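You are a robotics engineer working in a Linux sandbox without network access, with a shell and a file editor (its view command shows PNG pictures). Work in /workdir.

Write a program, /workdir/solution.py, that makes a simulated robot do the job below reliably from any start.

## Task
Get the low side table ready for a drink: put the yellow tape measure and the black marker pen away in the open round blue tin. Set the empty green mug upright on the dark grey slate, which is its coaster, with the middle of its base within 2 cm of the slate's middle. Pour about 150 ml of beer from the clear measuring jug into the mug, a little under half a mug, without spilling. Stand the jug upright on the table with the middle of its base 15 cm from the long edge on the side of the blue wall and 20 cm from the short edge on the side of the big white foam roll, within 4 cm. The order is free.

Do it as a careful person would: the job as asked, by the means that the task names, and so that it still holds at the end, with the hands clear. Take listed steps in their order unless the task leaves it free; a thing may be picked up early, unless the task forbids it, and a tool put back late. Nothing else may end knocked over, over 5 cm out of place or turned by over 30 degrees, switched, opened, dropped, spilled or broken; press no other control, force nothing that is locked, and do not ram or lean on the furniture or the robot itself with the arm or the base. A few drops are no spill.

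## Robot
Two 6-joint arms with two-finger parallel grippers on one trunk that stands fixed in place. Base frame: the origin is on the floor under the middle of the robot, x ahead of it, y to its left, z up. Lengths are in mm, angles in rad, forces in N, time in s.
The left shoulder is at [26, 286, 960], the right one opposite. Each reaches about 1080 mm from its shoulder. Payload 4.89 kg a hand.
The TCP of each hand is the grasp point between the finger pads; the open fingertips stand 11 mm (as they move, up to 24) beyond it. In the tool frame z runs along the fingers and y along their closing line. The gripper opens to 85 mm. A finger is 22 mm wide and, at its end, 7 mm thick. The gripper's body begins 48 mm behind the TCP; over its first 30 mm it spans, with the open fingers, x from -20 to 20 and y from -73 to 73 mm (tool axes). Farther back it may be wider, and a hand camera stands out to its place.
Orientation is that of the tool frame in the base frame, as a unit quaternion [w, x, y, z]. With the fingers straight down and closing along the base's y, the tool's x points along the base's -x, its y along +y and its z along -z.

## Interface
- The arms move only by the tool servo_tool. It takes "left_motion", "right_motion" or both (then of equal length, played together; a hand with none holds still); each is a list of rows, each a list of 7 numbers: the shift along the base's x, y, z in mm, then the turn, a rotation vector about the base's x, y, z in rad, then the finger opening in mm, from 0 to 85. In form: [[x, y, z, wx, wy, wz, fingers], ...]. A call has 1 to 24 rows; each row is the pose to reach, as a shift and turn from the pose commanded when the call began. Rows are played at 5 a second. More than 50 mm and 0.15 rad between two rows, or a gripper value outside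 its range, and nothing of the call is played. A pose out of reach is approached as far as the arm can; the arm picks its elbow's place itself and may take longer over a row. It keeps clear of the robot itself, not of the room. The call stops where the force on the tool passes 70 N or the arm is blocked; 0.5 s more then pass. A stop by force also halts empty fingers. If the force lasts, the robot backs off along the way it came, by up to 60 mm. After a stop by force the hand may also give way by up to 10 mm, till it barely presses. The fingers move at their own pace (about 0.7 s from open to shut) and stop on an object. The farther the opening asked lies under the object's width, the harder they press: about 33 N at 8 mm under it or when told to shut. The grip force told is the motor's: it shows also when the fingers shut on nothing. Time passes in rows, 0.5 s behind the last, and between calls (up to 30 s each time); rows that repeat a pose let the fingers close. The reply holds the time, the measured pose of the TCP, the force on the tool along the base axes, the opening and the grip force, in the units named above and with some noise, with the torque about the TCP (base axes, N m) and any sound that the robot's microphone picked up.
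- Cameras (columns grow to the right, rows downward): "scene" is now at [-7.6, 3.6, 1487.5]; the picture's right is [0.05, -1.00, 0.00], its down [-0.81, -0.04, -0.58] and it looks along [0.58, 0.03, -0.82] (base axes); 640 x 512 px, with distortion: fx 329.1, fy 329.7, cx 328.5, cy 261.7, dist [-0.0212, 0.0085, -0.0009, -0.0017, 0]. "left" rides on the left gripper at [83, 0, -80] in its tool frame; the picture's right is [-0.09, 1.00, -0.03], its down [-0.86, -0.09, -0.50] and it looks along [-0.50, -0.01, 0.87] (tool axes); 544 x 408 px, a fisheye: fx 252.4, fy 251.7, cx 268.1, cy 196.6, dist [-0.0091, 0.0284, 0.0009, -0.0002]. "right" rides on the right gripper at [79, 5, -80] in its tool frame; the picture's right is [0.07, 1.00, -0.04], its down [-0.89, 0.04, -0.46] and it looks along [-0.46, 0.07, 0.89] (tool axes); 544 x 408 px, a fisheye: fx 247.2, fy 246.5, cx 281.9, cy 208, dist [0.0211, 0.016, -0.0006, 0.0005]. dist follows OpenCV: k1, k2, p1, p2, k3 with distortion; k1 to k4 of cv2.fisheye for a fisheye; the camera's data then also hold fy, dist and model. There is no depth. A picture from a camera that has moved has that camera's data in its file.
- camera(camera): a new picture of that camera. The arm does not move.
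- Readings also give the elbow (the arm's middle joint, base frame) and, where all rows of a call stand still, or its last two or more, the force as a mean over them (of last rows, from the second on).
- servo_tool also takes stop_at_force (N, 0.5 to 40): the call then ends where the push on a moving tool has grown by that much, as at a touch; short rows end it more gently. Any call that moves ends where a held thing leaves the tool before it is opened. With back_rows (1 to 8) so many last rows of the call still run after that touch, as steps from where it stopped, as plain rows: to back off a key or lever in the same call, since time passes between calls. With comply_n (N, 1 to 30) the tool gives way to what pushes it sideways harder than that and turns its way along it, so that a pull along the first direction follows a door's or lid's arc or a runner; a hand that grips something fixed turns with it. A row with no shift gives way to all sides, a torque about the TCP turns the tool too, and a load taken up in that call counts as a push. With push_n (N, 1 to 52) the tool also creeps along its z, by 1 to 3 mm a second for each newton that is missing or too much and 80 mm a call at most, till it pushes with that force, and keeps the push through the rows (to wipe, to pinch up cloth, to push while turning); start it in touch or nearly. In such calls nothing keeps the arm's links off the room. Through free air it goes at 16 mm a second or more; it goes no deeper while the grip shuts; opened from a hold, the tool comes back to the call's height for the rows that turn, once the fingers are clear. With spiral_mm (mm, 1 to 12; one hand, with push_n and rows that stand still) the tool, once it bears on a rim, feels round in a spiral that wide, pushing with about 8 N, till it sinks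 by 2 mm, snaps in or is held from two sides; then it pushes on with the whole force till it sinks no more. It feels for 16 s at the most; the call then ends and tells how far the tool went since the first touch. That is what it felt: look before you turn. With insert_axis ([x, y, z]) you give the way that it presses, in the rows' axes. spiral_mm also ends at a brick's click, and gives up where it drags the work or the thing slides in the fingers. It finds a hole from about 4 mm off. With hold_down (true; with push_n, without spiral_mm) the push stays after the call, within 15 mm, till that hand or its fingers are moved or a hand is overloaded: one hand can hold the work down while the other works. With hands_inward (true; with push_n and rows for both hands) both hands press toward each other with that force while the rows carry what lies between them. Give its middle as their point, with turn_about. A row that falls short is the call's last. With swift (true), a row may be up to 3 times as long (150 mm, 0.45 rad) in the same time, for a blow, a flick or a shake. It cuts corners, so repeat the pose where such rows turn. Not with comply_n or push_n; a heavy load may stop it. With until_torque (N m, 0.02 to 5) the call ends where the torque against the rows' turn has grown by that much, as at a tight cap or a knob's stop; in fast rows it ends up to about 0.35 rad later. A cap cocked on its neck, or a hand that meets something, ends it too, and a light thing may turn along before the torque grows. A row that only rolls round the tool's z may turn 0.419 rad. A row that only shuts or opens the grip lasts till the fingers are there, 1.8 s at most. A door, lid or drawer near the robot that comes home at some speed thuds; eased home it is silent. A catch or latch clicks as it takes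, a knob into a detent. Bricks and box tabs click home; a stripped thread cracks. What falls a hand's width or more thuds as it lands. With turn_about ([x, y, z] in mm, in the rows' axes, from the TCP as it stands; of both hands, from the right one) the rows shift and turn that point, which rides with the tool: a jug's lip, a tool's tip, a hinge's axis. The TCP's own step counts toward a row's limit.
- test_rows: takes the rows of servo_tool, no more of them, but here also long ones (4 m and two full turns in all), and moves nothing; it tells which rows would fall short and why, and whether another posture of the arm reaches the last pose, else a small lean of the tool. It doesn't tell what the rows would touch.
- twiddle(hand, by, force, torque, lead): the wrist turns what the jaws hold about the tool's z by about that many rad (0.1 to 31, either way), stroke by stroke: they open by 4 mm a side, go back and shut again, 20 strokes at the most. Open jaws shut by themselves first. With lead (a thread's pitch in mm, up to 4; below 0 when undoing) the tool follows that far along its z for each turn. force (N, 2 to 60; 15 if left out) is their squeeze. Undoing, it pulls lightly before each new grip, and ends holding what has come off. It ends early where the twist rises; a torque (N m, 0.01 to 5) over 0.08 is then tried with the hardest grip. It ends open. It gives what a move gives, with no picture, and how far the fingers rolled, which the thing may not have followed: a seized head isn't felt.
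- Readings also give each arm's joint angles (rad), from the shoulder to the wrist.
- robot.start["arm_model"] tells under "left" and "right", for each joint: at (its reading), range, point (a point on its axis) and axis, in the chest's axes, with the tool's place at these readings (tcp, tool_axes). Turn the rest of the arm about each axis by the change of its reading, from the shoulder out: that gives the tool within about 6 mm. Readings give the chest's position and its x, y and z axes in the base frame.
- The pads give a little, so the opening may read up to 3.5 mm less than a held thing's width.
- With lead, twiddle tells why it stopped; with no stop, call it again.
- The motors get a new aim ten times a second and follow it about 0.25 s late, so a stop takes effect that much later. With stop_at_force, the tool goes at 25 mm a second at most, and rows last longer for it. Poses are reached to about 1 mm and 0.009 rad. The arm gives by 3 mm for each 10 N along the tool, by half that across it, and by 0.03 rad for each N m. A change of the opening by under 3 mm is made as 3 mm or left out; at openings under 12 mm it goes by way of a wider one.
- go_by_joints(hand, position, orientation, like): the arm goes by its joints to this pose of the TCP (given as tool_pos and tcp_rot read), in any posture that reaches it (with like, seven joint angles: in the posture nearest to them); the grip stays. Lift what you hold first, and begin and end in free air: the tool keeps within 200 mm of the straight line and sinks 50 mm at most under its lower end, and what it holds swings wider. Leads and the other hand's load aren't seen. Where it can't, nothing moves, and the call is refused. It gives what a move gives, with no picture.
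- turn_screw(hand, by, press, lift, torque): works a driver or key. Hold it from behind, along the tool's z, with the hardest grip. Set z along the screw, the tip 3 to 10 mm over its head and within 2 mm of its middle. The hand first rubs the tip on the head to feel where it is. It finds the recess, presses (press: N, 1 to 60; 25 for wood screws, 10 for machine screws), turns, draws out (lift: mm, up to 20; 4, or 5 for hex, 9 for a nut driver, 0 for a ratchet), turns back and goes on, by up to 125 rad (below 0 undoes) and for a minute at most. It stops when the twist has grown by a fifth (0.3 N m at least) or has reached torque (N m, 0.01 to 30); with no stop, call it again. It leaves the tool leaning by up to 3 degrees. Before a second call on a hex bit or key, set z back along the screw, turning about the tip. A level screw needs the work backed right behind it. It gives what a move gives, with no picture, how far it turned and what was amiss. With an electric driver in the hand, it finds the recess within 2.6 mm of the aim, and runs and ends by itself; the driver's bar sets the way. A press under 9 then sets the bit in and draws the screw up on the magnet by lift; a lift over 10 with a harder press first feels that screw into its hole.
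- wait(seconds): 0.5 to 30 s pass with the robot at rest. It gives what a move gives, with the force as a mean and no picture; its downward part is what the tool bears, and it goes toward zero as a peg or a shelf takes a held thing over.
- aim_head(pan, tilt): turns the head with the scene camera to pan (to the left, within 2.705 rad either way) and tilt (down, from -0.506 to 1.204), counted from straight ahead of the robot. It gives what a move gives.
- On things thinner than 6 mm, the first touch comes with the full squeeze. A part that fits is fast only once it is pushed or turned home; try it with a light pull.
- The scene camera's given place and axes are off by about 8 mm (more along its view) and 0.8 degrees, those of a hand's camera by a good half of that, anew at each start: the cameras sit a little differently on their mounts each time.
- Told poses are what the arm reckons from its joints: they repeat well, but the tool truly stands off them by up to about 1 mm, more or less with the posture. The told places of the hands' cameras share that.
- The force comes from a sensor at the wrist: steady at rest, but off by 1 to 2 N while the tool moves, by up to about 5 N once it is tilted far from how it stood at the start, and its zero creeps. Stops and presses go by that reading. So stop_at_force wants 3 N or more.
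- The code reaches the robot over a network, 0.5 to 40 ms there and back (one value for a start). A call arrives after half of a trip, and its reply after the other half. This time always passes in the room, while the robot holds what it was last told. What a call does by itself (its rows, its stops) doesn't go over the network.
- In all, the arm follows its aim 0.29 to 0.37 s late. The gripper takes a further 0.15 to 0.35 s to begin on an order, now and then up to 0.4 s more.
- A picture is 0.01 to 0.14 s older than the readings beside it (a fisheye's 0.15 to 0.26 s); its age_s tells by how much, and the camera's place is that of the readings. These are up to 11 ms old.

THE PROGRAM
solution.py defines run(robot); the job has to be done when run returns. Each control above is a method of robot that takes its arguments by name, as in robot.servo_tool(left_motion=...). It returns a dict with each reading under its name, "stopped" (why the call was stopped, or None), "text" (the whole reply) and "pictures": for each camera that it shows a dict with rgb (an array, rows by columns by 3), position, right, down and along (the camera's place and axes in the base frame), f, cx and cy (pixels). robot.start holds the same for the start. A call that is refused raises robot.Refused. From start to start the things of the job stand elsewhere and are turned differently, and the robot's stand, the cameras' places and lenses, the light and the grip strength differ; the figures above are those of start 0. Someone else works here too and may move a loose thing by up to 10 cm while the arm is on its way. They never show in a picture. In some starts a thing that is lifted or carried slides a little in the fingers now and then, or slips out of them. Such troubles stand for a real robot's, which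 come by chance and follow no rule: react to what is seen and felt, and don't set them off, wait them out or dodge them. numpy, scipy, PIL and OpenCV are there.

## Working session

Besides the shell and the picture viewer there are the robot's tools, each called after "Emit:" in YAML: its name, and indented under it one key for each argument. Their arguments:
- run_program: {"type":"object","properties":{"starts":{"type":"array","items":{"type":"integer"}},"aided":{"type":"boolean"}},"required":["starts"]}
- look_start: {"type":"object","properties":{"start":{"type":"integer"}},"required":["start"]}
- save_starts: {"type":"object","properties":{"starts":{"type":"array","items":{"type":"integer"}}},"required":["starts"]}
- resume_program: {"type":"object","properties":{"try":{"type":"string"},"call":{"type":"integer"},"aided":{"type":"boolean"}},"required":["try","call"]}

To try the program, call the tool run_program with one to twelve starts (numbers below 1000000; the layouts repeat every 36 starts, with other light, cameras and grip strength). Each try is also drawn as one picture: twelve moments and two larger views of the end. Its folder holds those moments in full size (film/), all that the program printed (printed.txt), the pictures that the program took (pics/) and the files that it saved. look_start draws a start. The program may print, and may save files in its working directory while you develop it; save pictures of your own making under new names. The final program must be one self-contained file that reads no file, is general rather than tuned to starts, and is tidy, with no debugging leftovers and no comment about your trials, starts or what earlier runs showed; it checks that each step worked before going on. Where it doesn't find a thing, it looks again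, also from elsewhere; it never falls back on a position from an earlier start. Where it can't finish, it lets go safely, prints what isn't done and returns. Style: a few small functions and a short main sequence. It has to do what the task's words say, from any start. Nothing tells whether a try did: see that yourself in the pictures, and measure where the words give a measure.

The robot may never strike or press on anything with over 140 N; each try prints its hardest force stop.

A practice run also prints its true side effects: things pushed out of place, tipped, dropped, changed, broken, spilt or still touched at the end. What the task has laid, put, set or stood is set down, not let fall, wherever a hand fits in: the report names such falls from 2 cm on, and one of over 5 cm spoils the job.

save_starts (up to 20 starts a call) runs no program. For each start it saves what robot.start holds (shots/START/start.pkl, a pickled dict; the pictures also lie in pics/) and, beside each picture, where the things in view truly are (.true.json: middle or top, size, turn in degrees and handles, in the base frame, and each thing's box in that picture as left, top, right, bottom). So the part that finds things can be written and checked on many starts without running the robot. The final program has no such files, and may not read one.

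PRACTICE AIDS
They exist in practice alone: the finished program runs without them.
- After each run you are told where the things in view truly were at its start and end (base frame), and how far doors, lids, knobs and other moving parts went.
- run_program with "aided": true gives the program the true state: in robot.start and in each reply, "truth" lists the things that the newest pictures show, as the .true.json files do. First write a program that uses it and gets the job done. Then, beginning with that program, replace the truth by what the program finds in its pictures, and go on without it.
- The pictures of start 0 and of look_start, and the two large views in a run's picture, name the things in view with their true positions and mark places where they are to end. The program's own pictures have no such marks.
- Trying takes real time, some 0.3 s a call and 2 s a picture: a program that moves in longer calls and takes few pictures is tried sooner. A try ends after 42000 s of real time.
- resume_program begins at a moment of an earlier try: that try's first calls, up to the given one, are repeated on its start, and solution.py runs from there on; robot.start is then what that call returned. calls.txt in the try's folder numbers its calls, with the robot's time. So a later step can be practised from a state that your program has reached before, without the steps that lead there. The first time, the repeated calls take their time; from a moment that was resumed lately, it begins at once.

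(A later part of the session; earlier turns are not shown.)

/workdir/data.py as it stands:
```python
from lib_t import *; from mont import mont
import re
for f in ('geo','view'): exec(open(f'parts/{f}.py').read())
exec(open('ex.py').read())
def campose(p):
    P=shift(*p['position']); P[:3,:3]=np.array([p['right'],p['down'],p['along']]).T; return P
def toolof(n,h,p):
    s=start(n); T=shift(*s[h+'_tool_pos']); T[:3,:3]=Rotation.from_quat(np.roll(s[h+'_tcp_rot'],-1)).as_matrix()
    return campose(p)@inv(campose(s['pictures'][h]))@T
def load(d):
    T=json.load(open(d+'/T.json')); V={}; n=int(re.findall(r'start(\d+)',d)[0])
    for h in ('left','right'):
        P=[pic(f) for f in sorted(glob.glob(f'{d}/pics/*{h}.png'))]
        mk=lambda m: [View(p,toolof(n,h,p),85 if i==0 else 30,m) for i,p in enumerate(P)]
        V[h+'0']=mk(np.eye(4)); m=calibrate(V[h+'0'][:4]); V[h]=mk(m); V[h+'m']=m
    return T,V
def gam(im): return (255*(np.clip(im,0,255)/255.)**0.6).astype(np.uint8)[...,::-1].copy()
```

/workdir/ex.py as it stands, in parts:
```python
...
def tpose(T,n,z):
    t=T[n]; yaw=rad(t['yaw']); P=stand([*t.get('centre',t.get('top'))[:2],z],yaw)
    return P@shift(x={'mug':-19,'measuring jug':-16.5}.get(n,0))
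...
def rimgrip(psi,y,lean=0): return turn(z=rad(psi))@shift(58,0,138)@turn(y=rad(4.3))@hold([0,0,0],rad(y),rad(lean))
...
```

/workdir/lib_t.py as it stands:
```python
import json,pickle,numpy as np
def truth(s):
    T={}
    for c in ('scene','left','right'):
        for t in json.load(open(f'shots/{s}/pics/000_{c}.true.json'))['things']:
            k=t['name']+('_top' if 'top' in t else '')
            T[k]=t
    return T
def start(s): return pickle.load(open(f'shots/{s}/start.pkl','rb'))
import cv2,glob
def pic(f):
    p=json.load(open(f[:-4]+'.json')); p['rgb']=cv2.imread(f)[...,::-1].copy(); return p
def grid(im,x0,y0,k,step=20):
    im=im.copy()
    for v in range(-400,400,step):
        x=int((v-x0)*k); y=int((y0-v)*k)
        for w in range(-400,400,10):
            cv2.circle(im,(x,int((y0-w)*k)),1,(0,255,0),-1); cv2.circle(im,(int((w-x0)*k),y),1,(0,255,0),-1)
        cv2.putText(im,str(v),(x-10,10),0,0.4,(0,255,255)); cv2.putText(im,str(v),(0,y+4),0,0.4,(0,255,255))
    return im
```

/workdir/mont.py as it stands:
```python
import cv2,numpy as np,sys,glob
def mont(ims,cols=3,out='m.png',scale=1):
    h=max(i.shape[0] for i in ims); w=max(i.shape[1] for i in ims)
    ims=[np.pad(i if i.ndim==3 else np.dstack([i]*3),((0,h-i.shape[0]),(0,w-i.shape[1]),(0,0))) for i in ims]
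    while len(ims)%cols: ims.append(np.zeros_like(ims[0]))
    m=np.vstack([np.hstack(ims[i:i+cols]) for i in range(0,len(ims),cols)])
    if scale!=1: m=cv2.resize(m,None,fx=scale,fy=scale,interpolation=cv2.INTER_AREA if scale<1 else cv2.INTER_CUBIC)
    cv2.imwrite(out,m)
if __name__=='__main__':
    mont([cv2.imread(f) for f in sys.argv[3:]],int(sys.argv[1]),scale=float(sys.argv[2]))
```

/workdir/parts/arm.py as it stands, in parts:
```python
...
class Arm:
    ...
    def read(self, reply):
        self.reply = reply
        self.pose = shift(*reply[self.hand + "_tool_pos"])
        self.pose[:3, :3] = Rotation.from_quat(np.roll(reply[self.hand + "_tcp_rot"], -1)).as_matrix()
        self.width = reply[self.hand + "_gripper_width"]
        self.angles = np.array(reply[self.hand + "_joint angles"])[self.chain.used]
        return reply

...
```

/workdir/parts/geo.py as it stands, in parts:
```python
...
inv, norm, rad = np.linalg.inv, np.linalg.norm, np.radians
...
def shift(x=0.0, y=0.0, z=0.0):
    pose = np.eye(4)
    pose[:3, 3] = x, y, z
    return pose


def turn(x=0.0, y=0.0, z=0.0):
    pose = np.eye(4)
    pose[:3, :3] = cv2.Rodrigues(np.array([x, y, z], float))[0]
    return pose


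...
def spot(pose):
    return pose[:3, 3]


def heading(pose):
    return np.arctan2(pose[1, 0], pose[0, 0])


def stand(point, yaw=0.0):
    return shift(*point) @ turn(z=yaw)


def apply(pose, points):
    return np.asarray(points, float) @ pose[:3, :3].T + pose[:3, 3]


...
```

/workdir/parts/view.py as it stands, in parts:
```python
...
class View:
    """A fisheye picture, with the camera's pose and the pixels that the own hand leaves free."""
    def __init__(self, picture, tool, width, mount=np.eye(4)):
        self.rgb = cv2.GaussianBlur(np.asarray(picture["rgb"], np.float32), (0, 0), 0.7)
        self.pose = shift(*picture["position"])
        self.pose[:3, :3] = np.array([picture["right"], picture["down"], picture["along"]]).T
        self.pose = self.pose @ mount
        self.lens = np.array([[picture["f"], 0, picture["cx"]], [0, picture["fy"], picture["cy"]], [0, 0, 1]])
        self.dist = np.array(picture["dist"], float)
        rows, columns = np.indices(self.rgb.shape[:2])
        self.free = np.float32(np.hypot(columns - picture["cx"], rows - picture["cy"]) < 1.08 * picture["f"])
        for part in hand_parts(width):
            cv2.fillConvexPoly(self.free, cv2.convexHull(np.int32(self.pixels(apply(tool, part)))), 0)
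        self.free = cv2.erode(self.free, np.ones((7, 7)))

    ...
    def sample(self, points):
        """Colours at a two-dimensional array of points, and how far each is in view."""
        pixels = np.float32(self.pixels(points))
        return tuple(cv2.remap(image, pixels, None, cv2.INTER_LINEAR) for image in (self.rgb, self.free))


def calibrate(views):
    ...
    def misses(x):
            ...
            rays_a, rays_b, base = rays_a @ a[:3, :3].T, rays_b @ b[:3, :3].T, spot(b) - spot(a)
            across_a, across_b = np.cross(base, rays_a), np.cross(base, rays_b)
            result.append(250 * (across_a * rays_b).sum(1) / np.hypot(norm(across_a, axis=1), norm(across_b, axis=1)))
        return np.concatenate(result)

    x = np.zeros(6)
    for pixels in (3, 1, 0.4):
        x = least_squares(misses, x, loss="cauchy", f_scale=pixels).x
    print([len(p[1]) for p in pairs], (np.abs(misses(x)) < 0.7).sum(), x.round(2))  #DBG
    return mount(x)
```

View /workdir/m.png

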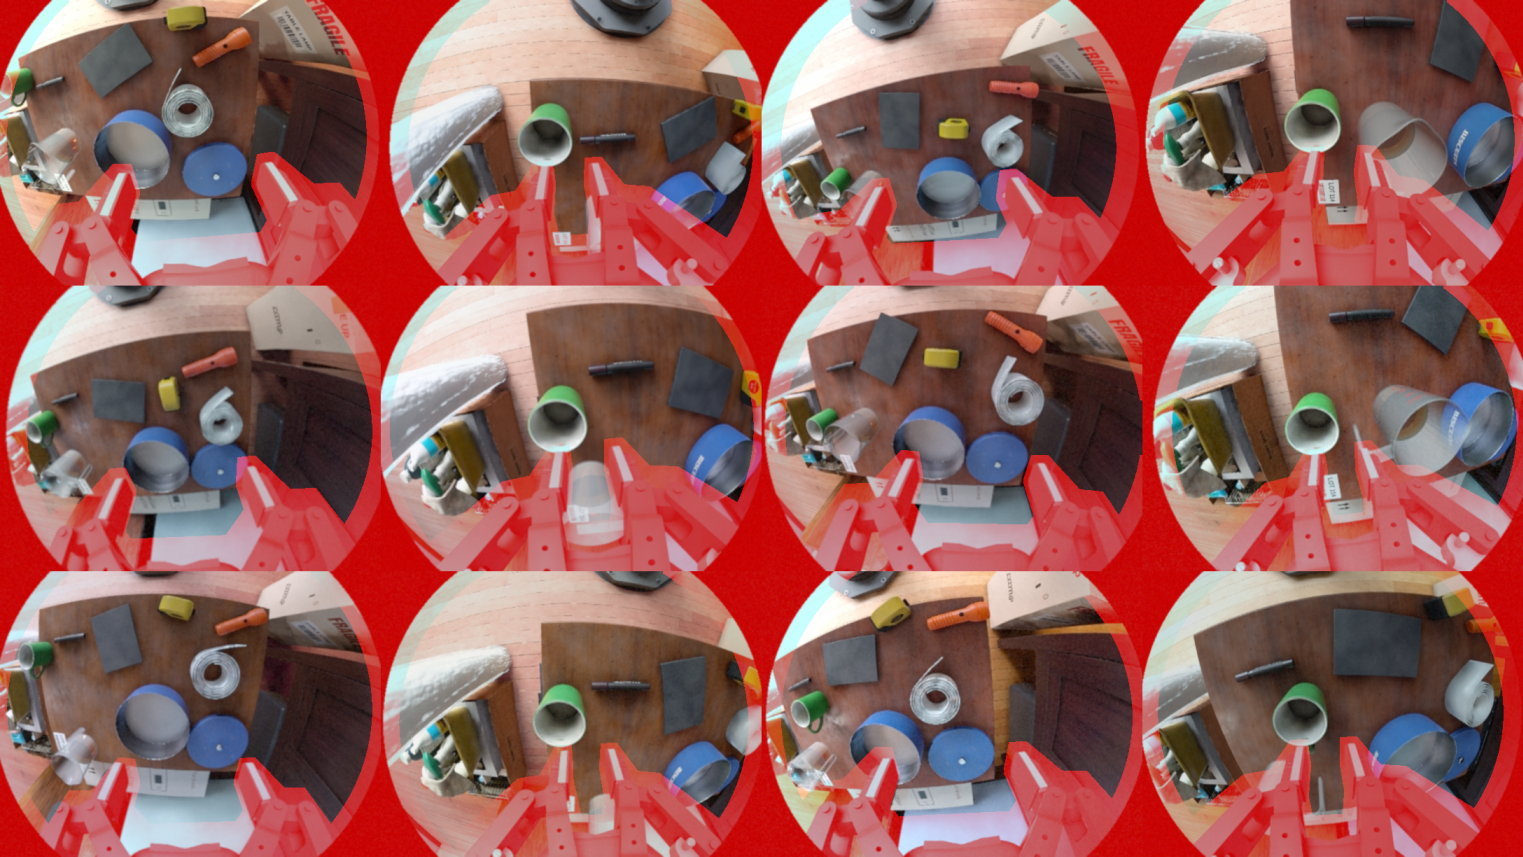

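```bash
cd /workdir && python3 - <<'E'
s=open('parts/view.py').read()
s=s.replace('< 1.08 * picture["f"])','< 0.475 * rows.shape[1])')
s=s.replace("    print([len(p[1]) for p in pairs], (np.abs(misses(x)) < 0.7).sum(), x.round(2))  #DBG\n","")
open('parts/view.py','w').write(s)
E
cat > parts/find.py <<'E'


def plane(frame, span, step=1.0):
    axis = np.arange(-span, span + step / 2, step)
    return apply(frame, np.dstack([*np.meshgrid(axis, axis), np.zeros((len(axis), len(axis)))]))


def plan_view(views, frame, span, colour):
    """Edge directions (as doubled angles) and the share of a colour on a plane, averaged over the views."""
    points, total, seen = plane(frame, span), 0, 0.2
    for view in views:
        rgb, free = view.sample(points)
        dy, dx = np.gradient(cv2.GaussianBlur(np.sqrt(rgb), (0, 0), 1.0), axis=(0, 1))
        strength = (dx * dx + dy * dy).sum(2) + 0.15 ** 2
        free = cv2.erode(free, np.ones((7, 7)))[..., None]
        total = total + free * np.dstack([(dx * dx - dy * dy).sum(2) / strength, (2 * dx * dy).sum(2) / strength, colour(*cv2.split(rgb + 3))])
        seen = seen + free
    return cv2.GaussianBlur(np.float32(total / seen), (0, 0), 1.2)
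E
cat > t.py <<'E'
from data import *
exec(open('parts/find.py').read())
import time
ims=[]
for d in sorted(glob.glob('runs/010*'))[4:6]:
    T,V=load(d)
    z=T['low side table_top']['top'][2]; F=tpose(T,'low side table_top',z); print(T['low side table_top'])
    for h in (0,85,145):
        t=time.time(); f=plan_view(V['left'][:4]+V['right'][:4],F@shift(z=h),430,lambda r,g,b:r<1.15*b); print(time.time()-t)
        ims.append(np.uint8(np.clip(np.dstack([np.hypot(f[...,0],f[...,1])*400]*2+[f[...,2]*200]),0,255)))
mont(ims,3,scale=.6)
E
python3 t.py
```

```text
{'name': 'low side table', 'top': [759.0, 5.0, 440.0], 'size': [520.0, 680.0], 'yaw': -3.0}
0.6731159687042236
0.6247882843017578
0.6279904842376709
{'name': 'low side table', 'top': [755.0, 174.0, 445.0], 'size': [520.0, 680.0], 'yaw': 6.0}
0.5923473834991455
0.6053307056427002
0.5954666137695312
```

View /workdir/m.png

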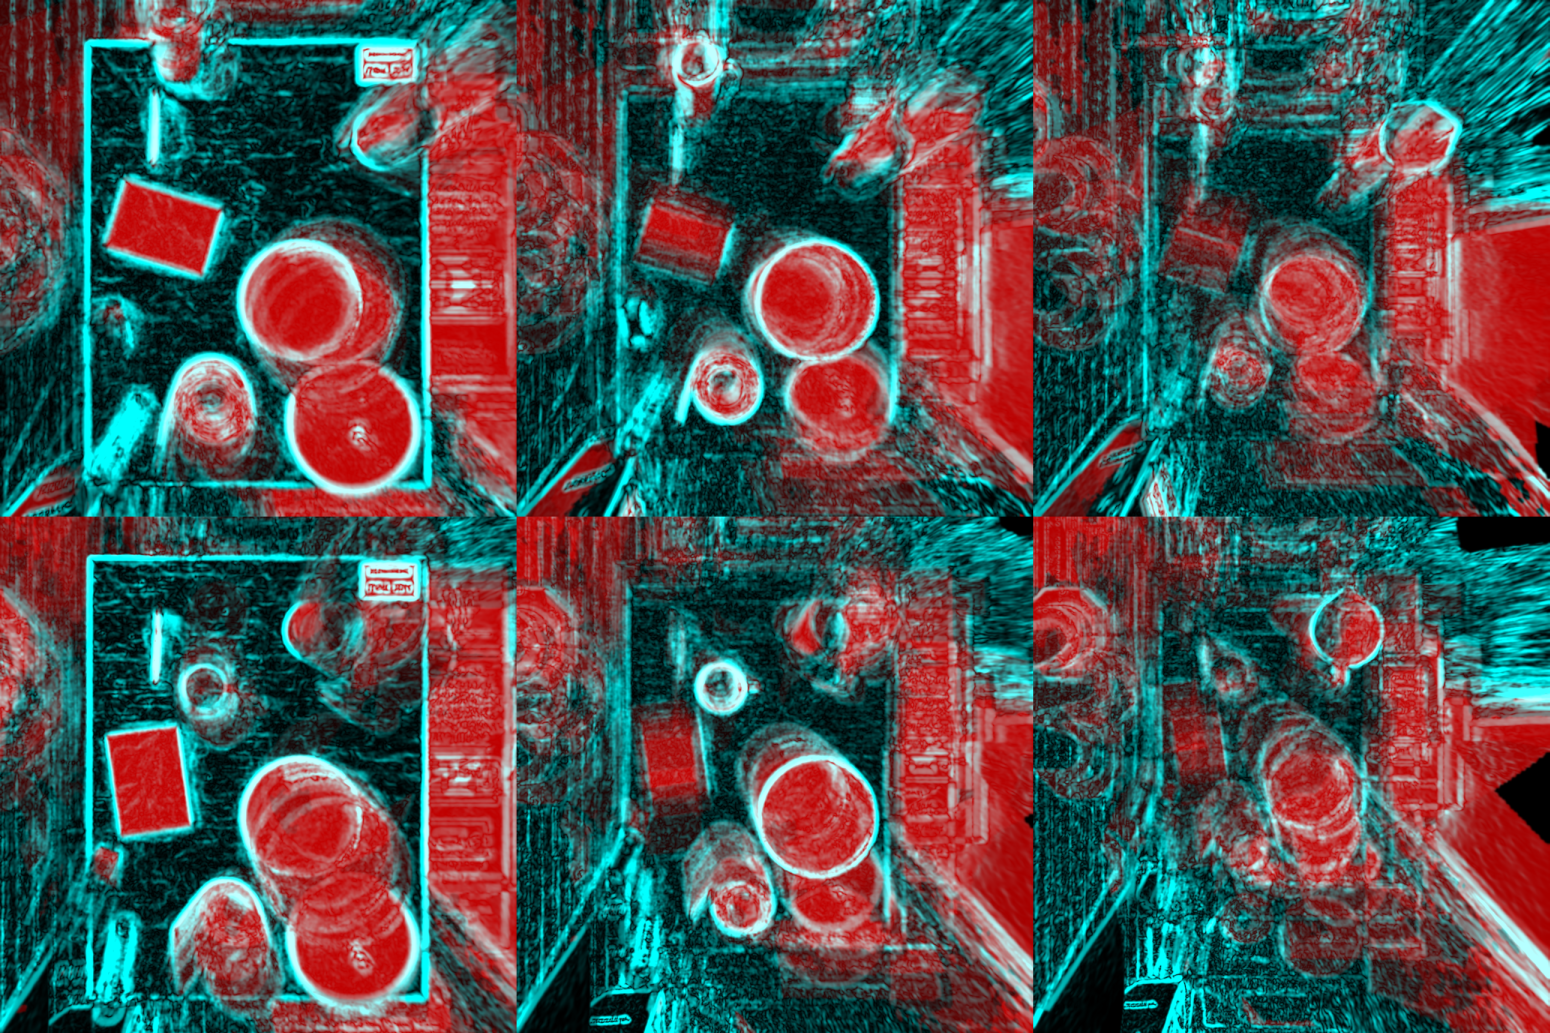

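```bash
cd /workdir && cat > parts/find.py <<'E'


def plan_view(views, frame, cells, step, colour):
    """A colour's share, or else the edges' doubled directions, on a plane, averaged over the views."""
    y, x = (np.indices((2 * cells + 1,) * 2) - cells) * step
    points, total, seen = apply(frame, np.dstack([x, y, 0 * x])), 0j, 0.1 * len(views)
    for view in views:
        rgb, free = view.sample(points)
        free = cv2.erode(free, np.ones((5, 5)))
        if colour:
            field = np.clip(colour(*cv2.split(rgb + 4)), 0, 1)
        else:
            dy, dx = np.gradient(cv2.GaussianBlur(np.sqrt(rgb), (0, 0), 0.8), axis=(0, 1))
            field = ((dy - 1j * dx) ** 2).sum(2) / ((dx * dx + dy * dy).sum(2) + 0.025 * step)
        total, seen = total + free * field, seen + free
    return cv2.GaussianBlur(np.float32(np.dstack([total.real / seen, total.imag / seen])), (0, 0), 1.0)


def search(views, cues, around, span, swing, step):
    """Score and pose of the best match of the cues within span mm and swing rad of a pose."""
    radius = int(max(np.abs(points).max() for _, points, _, _ in cues) / step) + 2
    cells, turns = int(span / step), int(swing * radius / 2)
    yaws, scores = np.linspace(-swing, swing, 2 * turns + 1), 0
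    for height, points, colour, weight in cues:
        field = plan_view(views, around @ shift(z=height), cells + radius, step, colour)
        layers = []
        for turned in np.outer(np.exp(1j * yaws), points):
            along = np.roll(turned, 1) - np.roll(turned, -1)
            template = np.zeros((2 * radius + 1,) * 2, np.complex64)
            np.add.at(template, tuple(np.int32(np.round([turned.imag / step, turned.real / step])) + radius),
                      weight / len(points) * (1 if colour else along / along.conj()))
            layers.append(cv2.matchTemplate(field, np.dstack([template.real, template.imag]), cv2.TM_CCORR))
        scores = scores + np.array(layers)
    i, y, x = np.unravel_index(scores.argmax(), scores.shape)
    return scores.max(), around @ stand([(x - cells) * step, (y - cells) * step, 0], yaws[i])
E
cat > parts/shapes.py <<'E'


def circle(radius):
    return radius * np.exp(2j * np.pi * np.arange(90) / 90)


def box(length, width):
    corners = np.array([1 + 1j, -1 + 1j, -1 - 1j, 1 - 1j, 1 + 1j])
    corners = (corners.real * length + 1j * corners.imag * width) / 2
    return np.concatenate([np.linspace(a, b, int(abs(b - a) / 2) + 1, endpoint=False) for a, b in zip(corners, corners[1:])])


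def wood(r, g, b):
    return np.minimum(2.5 * np.log(r / g), 3 - g / 50)


def black(r, g, b):
    return np.minimum(1.2 - 2.5 * np.log(np.maximum(r, b) / g), 3 - g / 50)


def yellow(r, g, b):
    return np.minimum(3 * np.log(np.minimum(r, g) / b) - 1.3, 3 - 5 * np.abs(np.log(r / g) - 0.15) * 2)


def green(r, g, b):
    return 5 * np.log(g / np.maximum(r, b)) - 0.5


def blue(r, g, b):
    return 3 * np.log(b / np.maximum(r, g)) - 0.6


EDGE = None
CUES = {
 'low side table_top': [(0, box(562, 730), EDGE, 1)],
 'slate': [(9, box(170, 120), EDGE, 1), (9, box(150, 100), black, 0.5)],
 'marker pen': [(8, box(126, 16), EDGE, 1), (8, box(114, 6), black, 0.5), (8, box(150, 36), wood, 0.5)],
 'tape measure': [(10, box(50, 30), yellow, 0.4), (38, box(72, 32), yellow, 0.6), (64, box(44, 30), yellow, 0.4), (50, box(80, 38), EDGE, 0.5)],
 'tin': [(85, circle(97), EDGE, 1), (45, circle(92), blue, 0.3), (45, circle(30), blue, -0.3)],
 'mug': [(95, circle(37.5), EDGE, 1), (35, circle(32), green, 0.5), (72, box(20, 6) + 54, green, 0.3), (72, box(34, 13) + 57, EDGE, 0.3)],
 'measuring jug': [(145, circle(60), EDGE, 1), (137, box(40, 21) + 80, EDGE, 0.4), (1, circle(49), EDGE, 0.3)],
}
E
cat > t.py <<'E'
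from data import *
for f in ('find','shapes'): exec(open(f'parts/{f}.py').read())
import time
np.set_printoptions(precision=1,suppress=True)
def err(P,Q,sym): return np.r_[spot(inv(Q)@P),np.degrees((heading(inv(Q)@P)+sym)%(2*sym+1e-9)-sym)]
for d in sorted(glob.glob('runs/010*')):
    T,V=load(d); views=V['left'][:4]+V['right'][:4]; t=time.time()
    if d.endswith('t1'): print(T.keys())
    z=T['low side table_top']['top'][2]; F0=tpose(T,'low side table_top',z); c=CUES['low side table_top']
    best=lambda L: max(L,key=lambda r:r[0])
    s,F=best([search(views,c,shift(750,0,h),280,.3,6) for h in range(380,520,20)])
    for step,dz in ((2,3),(1,1)): s,F=best([search(views,c,F@shift(z=dz*h),3*step,.005*step,step) for h in range(-4+(dz==1)*2,5-(dz==1)*2)])
    print(d,'table %.2f'%s,err(F,F0,np.pi),'%.0fs'%(time.time()-t))
    for n,sym in (('slate',np.pi/2),('marker pen',np.pi/2),('tape measure',np.pi/2),('tin',0),('mug',np.pi),('measuring jug',np.pi)):
        t=time.time(); k=[x for x in T if n in x and 'lid' not in x][0]
        s0,P=search(views,CUES[n],F,370,sym,3); s,P=search(views,CUES[n],P,6,min(sym,.2),1)
        print('  ',n,'%.2f %.2f'%(s0,s),err(P,tpose(T,k,z)@turn(z=np.pi/2*(n=='marker pen')),sym),'%.0fs'%(time.time()-t))
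E
python3 t.py
```

```text
dict_keys(['tape measure', 'biscuit tin', 'marker pen', 'mug', 'slate_top', 'measuring jug', 'low side table_top', 'plastic strip coil', 'torch button', 'tape measure lock', 'orange torch', 'measuring tape', 'dark cabinet left door', 'slate', 'marker cap', 'lid'])
runs/010_start1 table 0.57 [-1.2  4.8  0.  -0.4] 7s
   slate 1.08 1.13 [ 0.7  0.5  0.  -0.6] 1s
   marker pen 1.34 1.35 [-5.   3.1  0.   0.6] 1s
   tape measure 1.32 1.37 [0.1 2.1 0.  0.2] 1s
   tin 0.73 0.76 [2.5 1.1 0.  0. ] 0s
   mug 1.07 1.14 [ 1.1  2.9  0.  55.2] 1s
   measuring jug 0.59 0.70 [  1.6  -1.1   0.  100.7] 2s
runs/010_start10 table 0.54 [-2.8  3.6  1.  -0. ] 6s
   slate 1.06 1.09 [ 0.7  1.9  1.  -0.9] 1s
   marker pen 1.34 1.37 [-6.   0.3  1.   2.6] 1s
   tape measure 1.33 1.39 [-10.    0.1   1.   -0.4] 1s
   tin 0.72 0.72 [0.9 0.4 1.  0. ] 0s
   mug 1.12 1.22 [  4.1  -2.    1.  137.8] 1s
   measuring jug 0.65 0.76 [   2.3   -1.7    1.  -154.5] 2s
runs/010_start13 table 0.56 [-2.   7.   1.   0.3] 6s
   slate 1.02 1.06 [0.9 0.3 1.  0.5] 1s
   marker pen 1.36 1.40 [-5.8  0.9  1.   2.9] 1s
   tape measure 1.34 1.39 [-2.5  2.5  1.  -3.7] 1s
   tin 0.76 0.76 [1.7 1.4 1.  0. ] 0s
   mug 1.09 1.20 [ 4.3  0.7  1.  -8.7] 1s
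   measuring jug 0.58 0.67 [-1.1 -0.7  1.   2. ] 2s
runs/010_start15 table 0.56 [-2.9  4.1 -1.  -0. ] 6s
   slate 1.07 1.13 [-0.1  1.  -1.  -0. ] 1s
   marker pen 1.32 1.35 [-5.9  2.2 -1.   2.6] 1s
   tape measure 1.50 1.53 [-0.9  0.9 -1.  -1.5] 1s
   tin 0.76 0.77 [ 2.9  0.2 -1.   0. ] 0s
   mug 1.21 1.31 [  3.6  -4.2  -1.  121.5] 1s
   measuring jug 0.73 0.81 [ 0.8  2.3 -1.  -3.2] 2s
runs/010_start30 table 0.57 [-3.4  7.8  3.  -0.1] 6s
   slate 1.08 1.10 [-1.7 -0.4  3.   0.1] 1s
   marker pen 1.34 1.38 [-5.7  3.3  3.   1.5] 1s
   tape measure 1.30 1.33 [-7.4 -5.5  3.   1.5] 1s
   tin 0.72 0.71 [-2.7  0.9  3.   0. ] 0s
   mug 1.15 1.25 [  1.8   4.1   3.  105. ] 2s
   measuring jug 0.58 0.61 [ 1.1  1.1  3.  -0.8] 2s
runs/010_start34 table 0.57 [-1.4  4.8  0.  -0. ] 7s
   slate 1.02 1.07 [2.  0.9 0.  0.4] 1s
   marker pen 1.32 1.34 [-3.4 -0.9  0.   2.6] 1s
   tape measure 1.21 1.27 [-10.5   2.1   0.   -1.5] 1s
   tin 0.77 0.78 [3.  0.7 0.  0. ] 0s
   mug 1.11 1.20 [ 2.1  2.1  0.  -3.3] 2s
   measuring jug 0.63 0.71 [ 0.1 -2.1  0.   2.4] 2s
```

```bash
cd /workdir && cat > t2.py <<'E'
from data import *
for f in ('find','shapes'): exec(open(f'parts/{f}.py').read())
def rect(v,F,c=125,step=1):
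    y,x=(np.indices((2*c+1,)*2)-c)*step; rgb,fr=v.sample(apply(F,np.dstack([x,y,0*x]))); return gam(rgb*(.3+.7*fr[...,None]))
def mag(f): return np.uint8(np.clip(np.hypot(f[...,0],f[...,1])*350,0,255))
if __name__=='__main__':
  ims=[]
  for d in sorted(glob.glob('runs/010*')):
    T,V=load(d); views=V['left'][:4]+V['right'][:4]
    z=T['low side table_top']['top'][2]
    J=tpose(T,'measuring jug',z)
    ims+=[rect(V['right'][5],J@shift(z=141)),mag(plan_view(V['right'][5:],J@shift(z=141),125,1,None)),rect(V['right'][1],J@shift(z=141)),rect(V['right'][2],J@shift(z=141)),mag(plan_view(views,J@shift(z=141),125,1,None)),mag(plan_view(views,J@shift(z=135),125,1,wood))]
  mont(ims,6)
E
python3 t2.py
```

```text
(no output)
```

View /workdir/m.png

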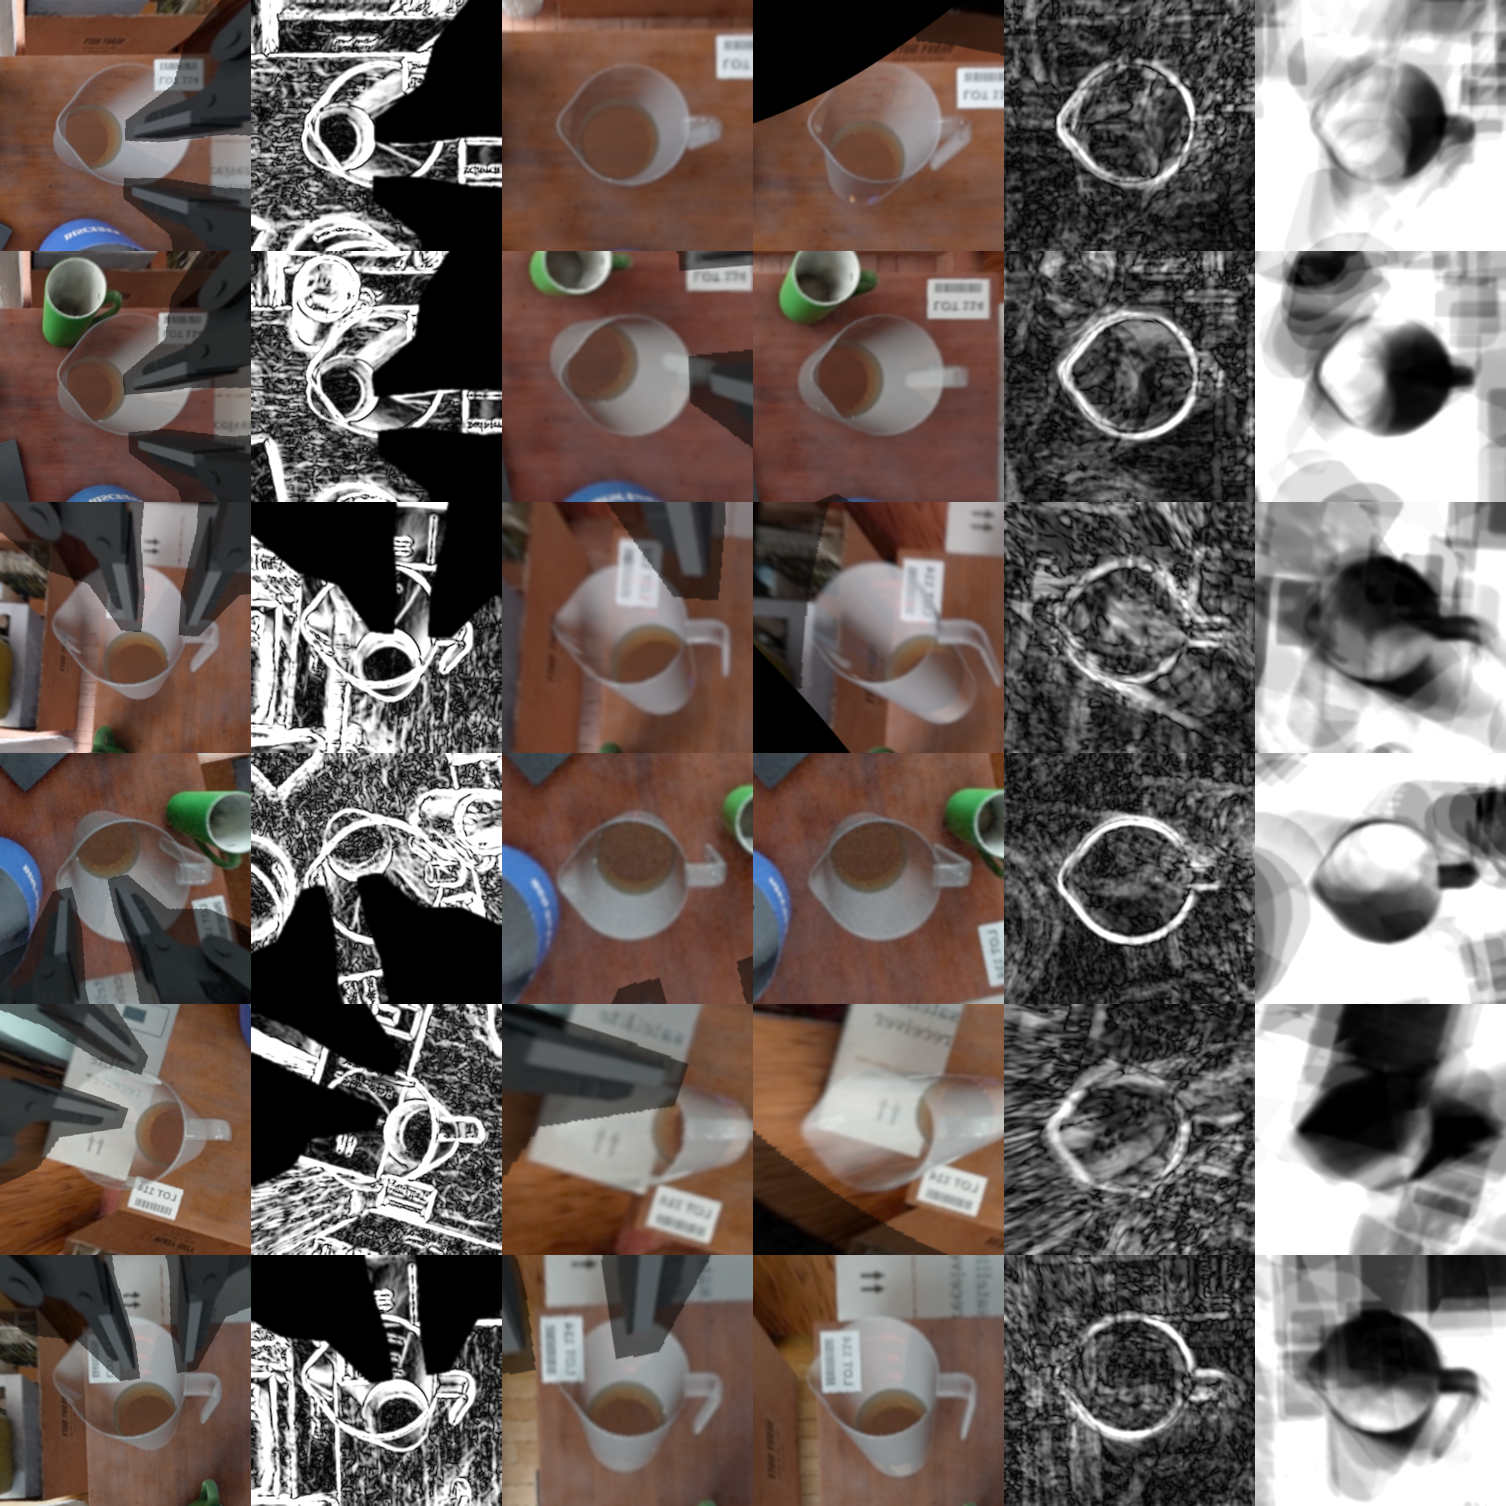

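```bash
cd /workdir && ls runs/009_start3/pics/*.png | tr '\n' ' '; python3 mont.py 3 0.95 runs/007_start3/pics/{025,030,036}_right.png $(ls runs/009_start3/pics/*right.png | tail -2) $(ls runs/009_start3/pics/*left.png | tail -1)
```

```text
runs/009_start3/pics/048_right.png runs/009_start3/pics/050_left.png runs/009_start3/pics/052_left.png runs/009_start3/pics/054_left.png runs/009_start3/pics/056_left.png runs/009_start3/pics/059_left.png runs/009_start3/pics/060_right.png runs/009_start3/pics/062_left.png runs/009_start3/pics/064_left.png runs/009_start3/pics/065_right.png 
```

View /workdir/m.png

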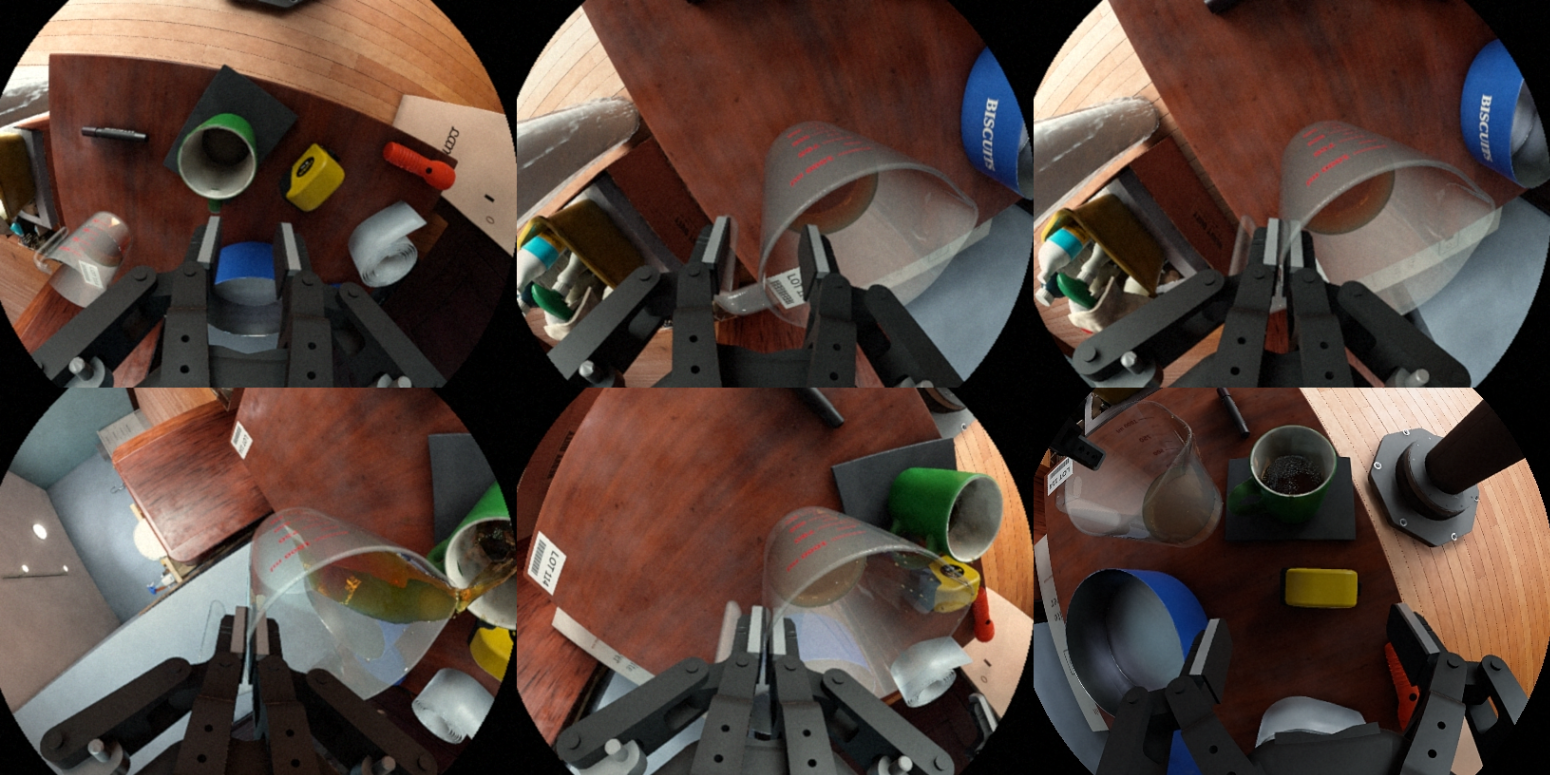

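```bash
cd /workdir && cat > t3.py <<'E'
from t2 import *
acc=0; ims=[]; im2=[]
for d in sorted(glob.glob('runs/010*')):
    T,V=load(d); views=V['left'][:4]+V['right']
    z=T['low side table_top']['top'][2]
    J=tpose(T,'measuring jug',z); s,J=search(views,[(145,circle(60),EDGE,1)],J,6,0,.5)
    acc=acc+plan_view(views,J@shift(z=145),250,.45,None)/6
    if len(im2)<6:
        P=tpose(T,'tape measure',z); im2.append(grid(rect(V['left'][4],P@shift(z=60),250,.3),-75,75,1/.3,10))
        P=tpose(T,'marker pen',z)@turn(z=np.pi/2); im2.append(grid(rect(V['left'][5],P@shift(z=8),250,.3),-75,75,1/.3,10))
        P=tpose(T,'mug',z); im2.append(grid(rect(V['left'][5],P@shift(z=95),250,.4),-100,100,1/.4,10))
ims.append(grid(np.dstack([mag(acc*1.5)]*3),-112.5,112.5,1/.45,10))
d='runs/007_start3/pics/'; p=pic(d+'036_right.png'); tool=toolof(3,'right',p); v=View(p,tool,4)
P=[pic(f) for f in sorted(glob.glob(d+'*right.png'))[:5]]; print(sorted(glob.glob(d+'*right.png')))
J=tool@inv(rimgrip(-32,90)); ims.append(grid(rect(v,J@shift(z=145),250,.4),-100,100,2.5,10)); ims.append(mag(plan_view([v],J@shift(z=145),250,.4,None)))
mont(ims+im2,3)
E
python3 t3.py
```

```text
['runs/007_start3/pics/025_right.png', 'runs/007_start3/pics/030_right.png', 'runs/007_start3/pics/036_right.png', 'runs/007_start3/pics/045_right.png', 'runs/007_start3/pics/095_right.png', 'runs/007_start3/pics/137_right.png', 'runs/007_start3/pics/142_right.png']Traceback (most recent call last):
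  File "/workdir/t3.py", line 15, in <module>
    J=tool@inv(rimgrip(-32,90)); ims.append(grid(rect(v,J@shift(z=145),250,.4),-100,100,2.5,10)); ims.append(mag(plan_view([v],J@shift(z=145),250,.4,None)))
               ~~~~~~~^^^^^^^^
  File "<string>", line 25, in rimgrip
NameError: name 'hold' is not defined
```

View /workdir/m.png

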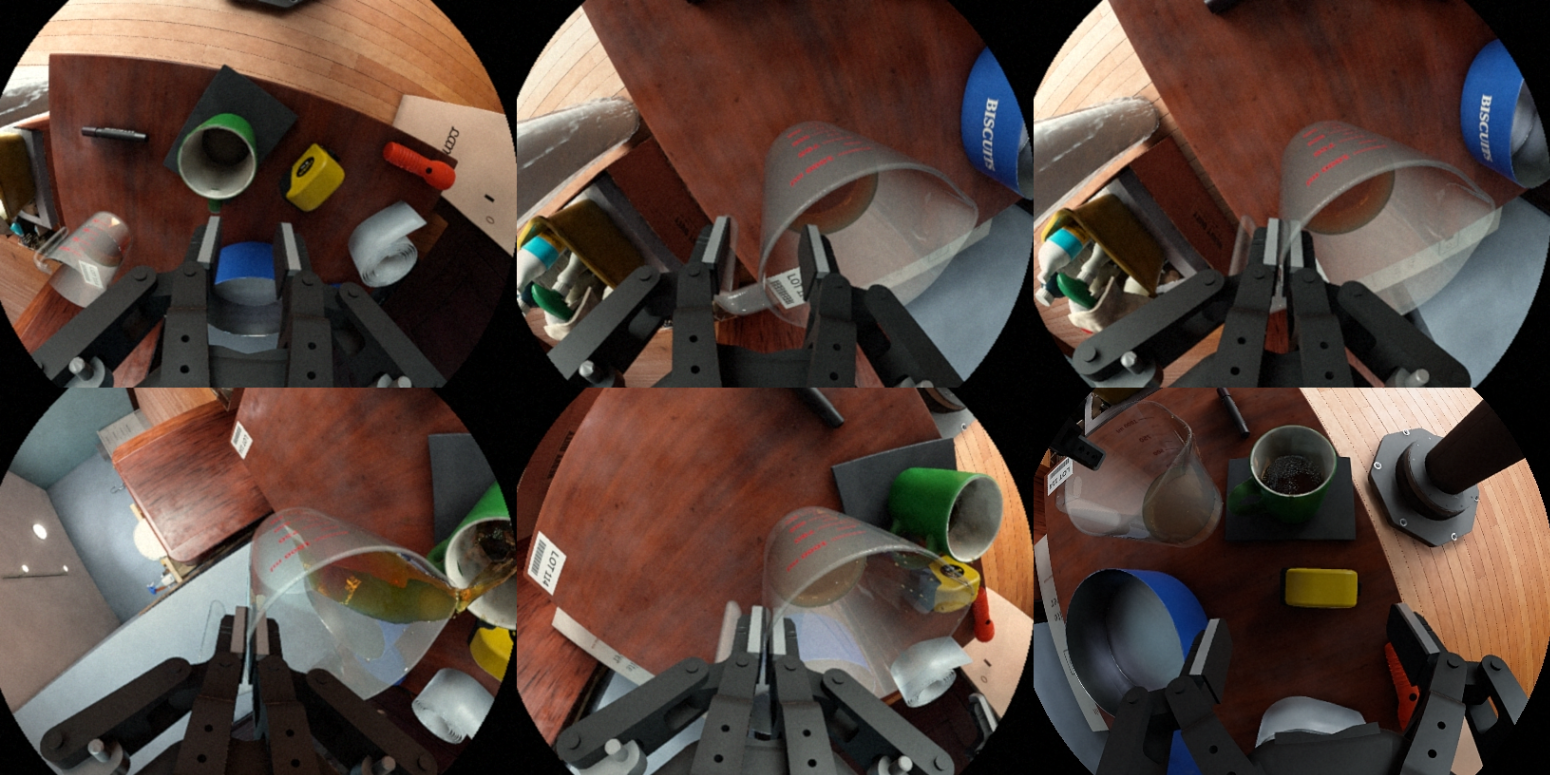

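```bash
cd /workdir && sed -i "s/for f in ('geo','view'):/for f in ('geo','arm','view'):/" data.py && python3 t3.py >/dev/null && echo ok
```

```text
ok
```

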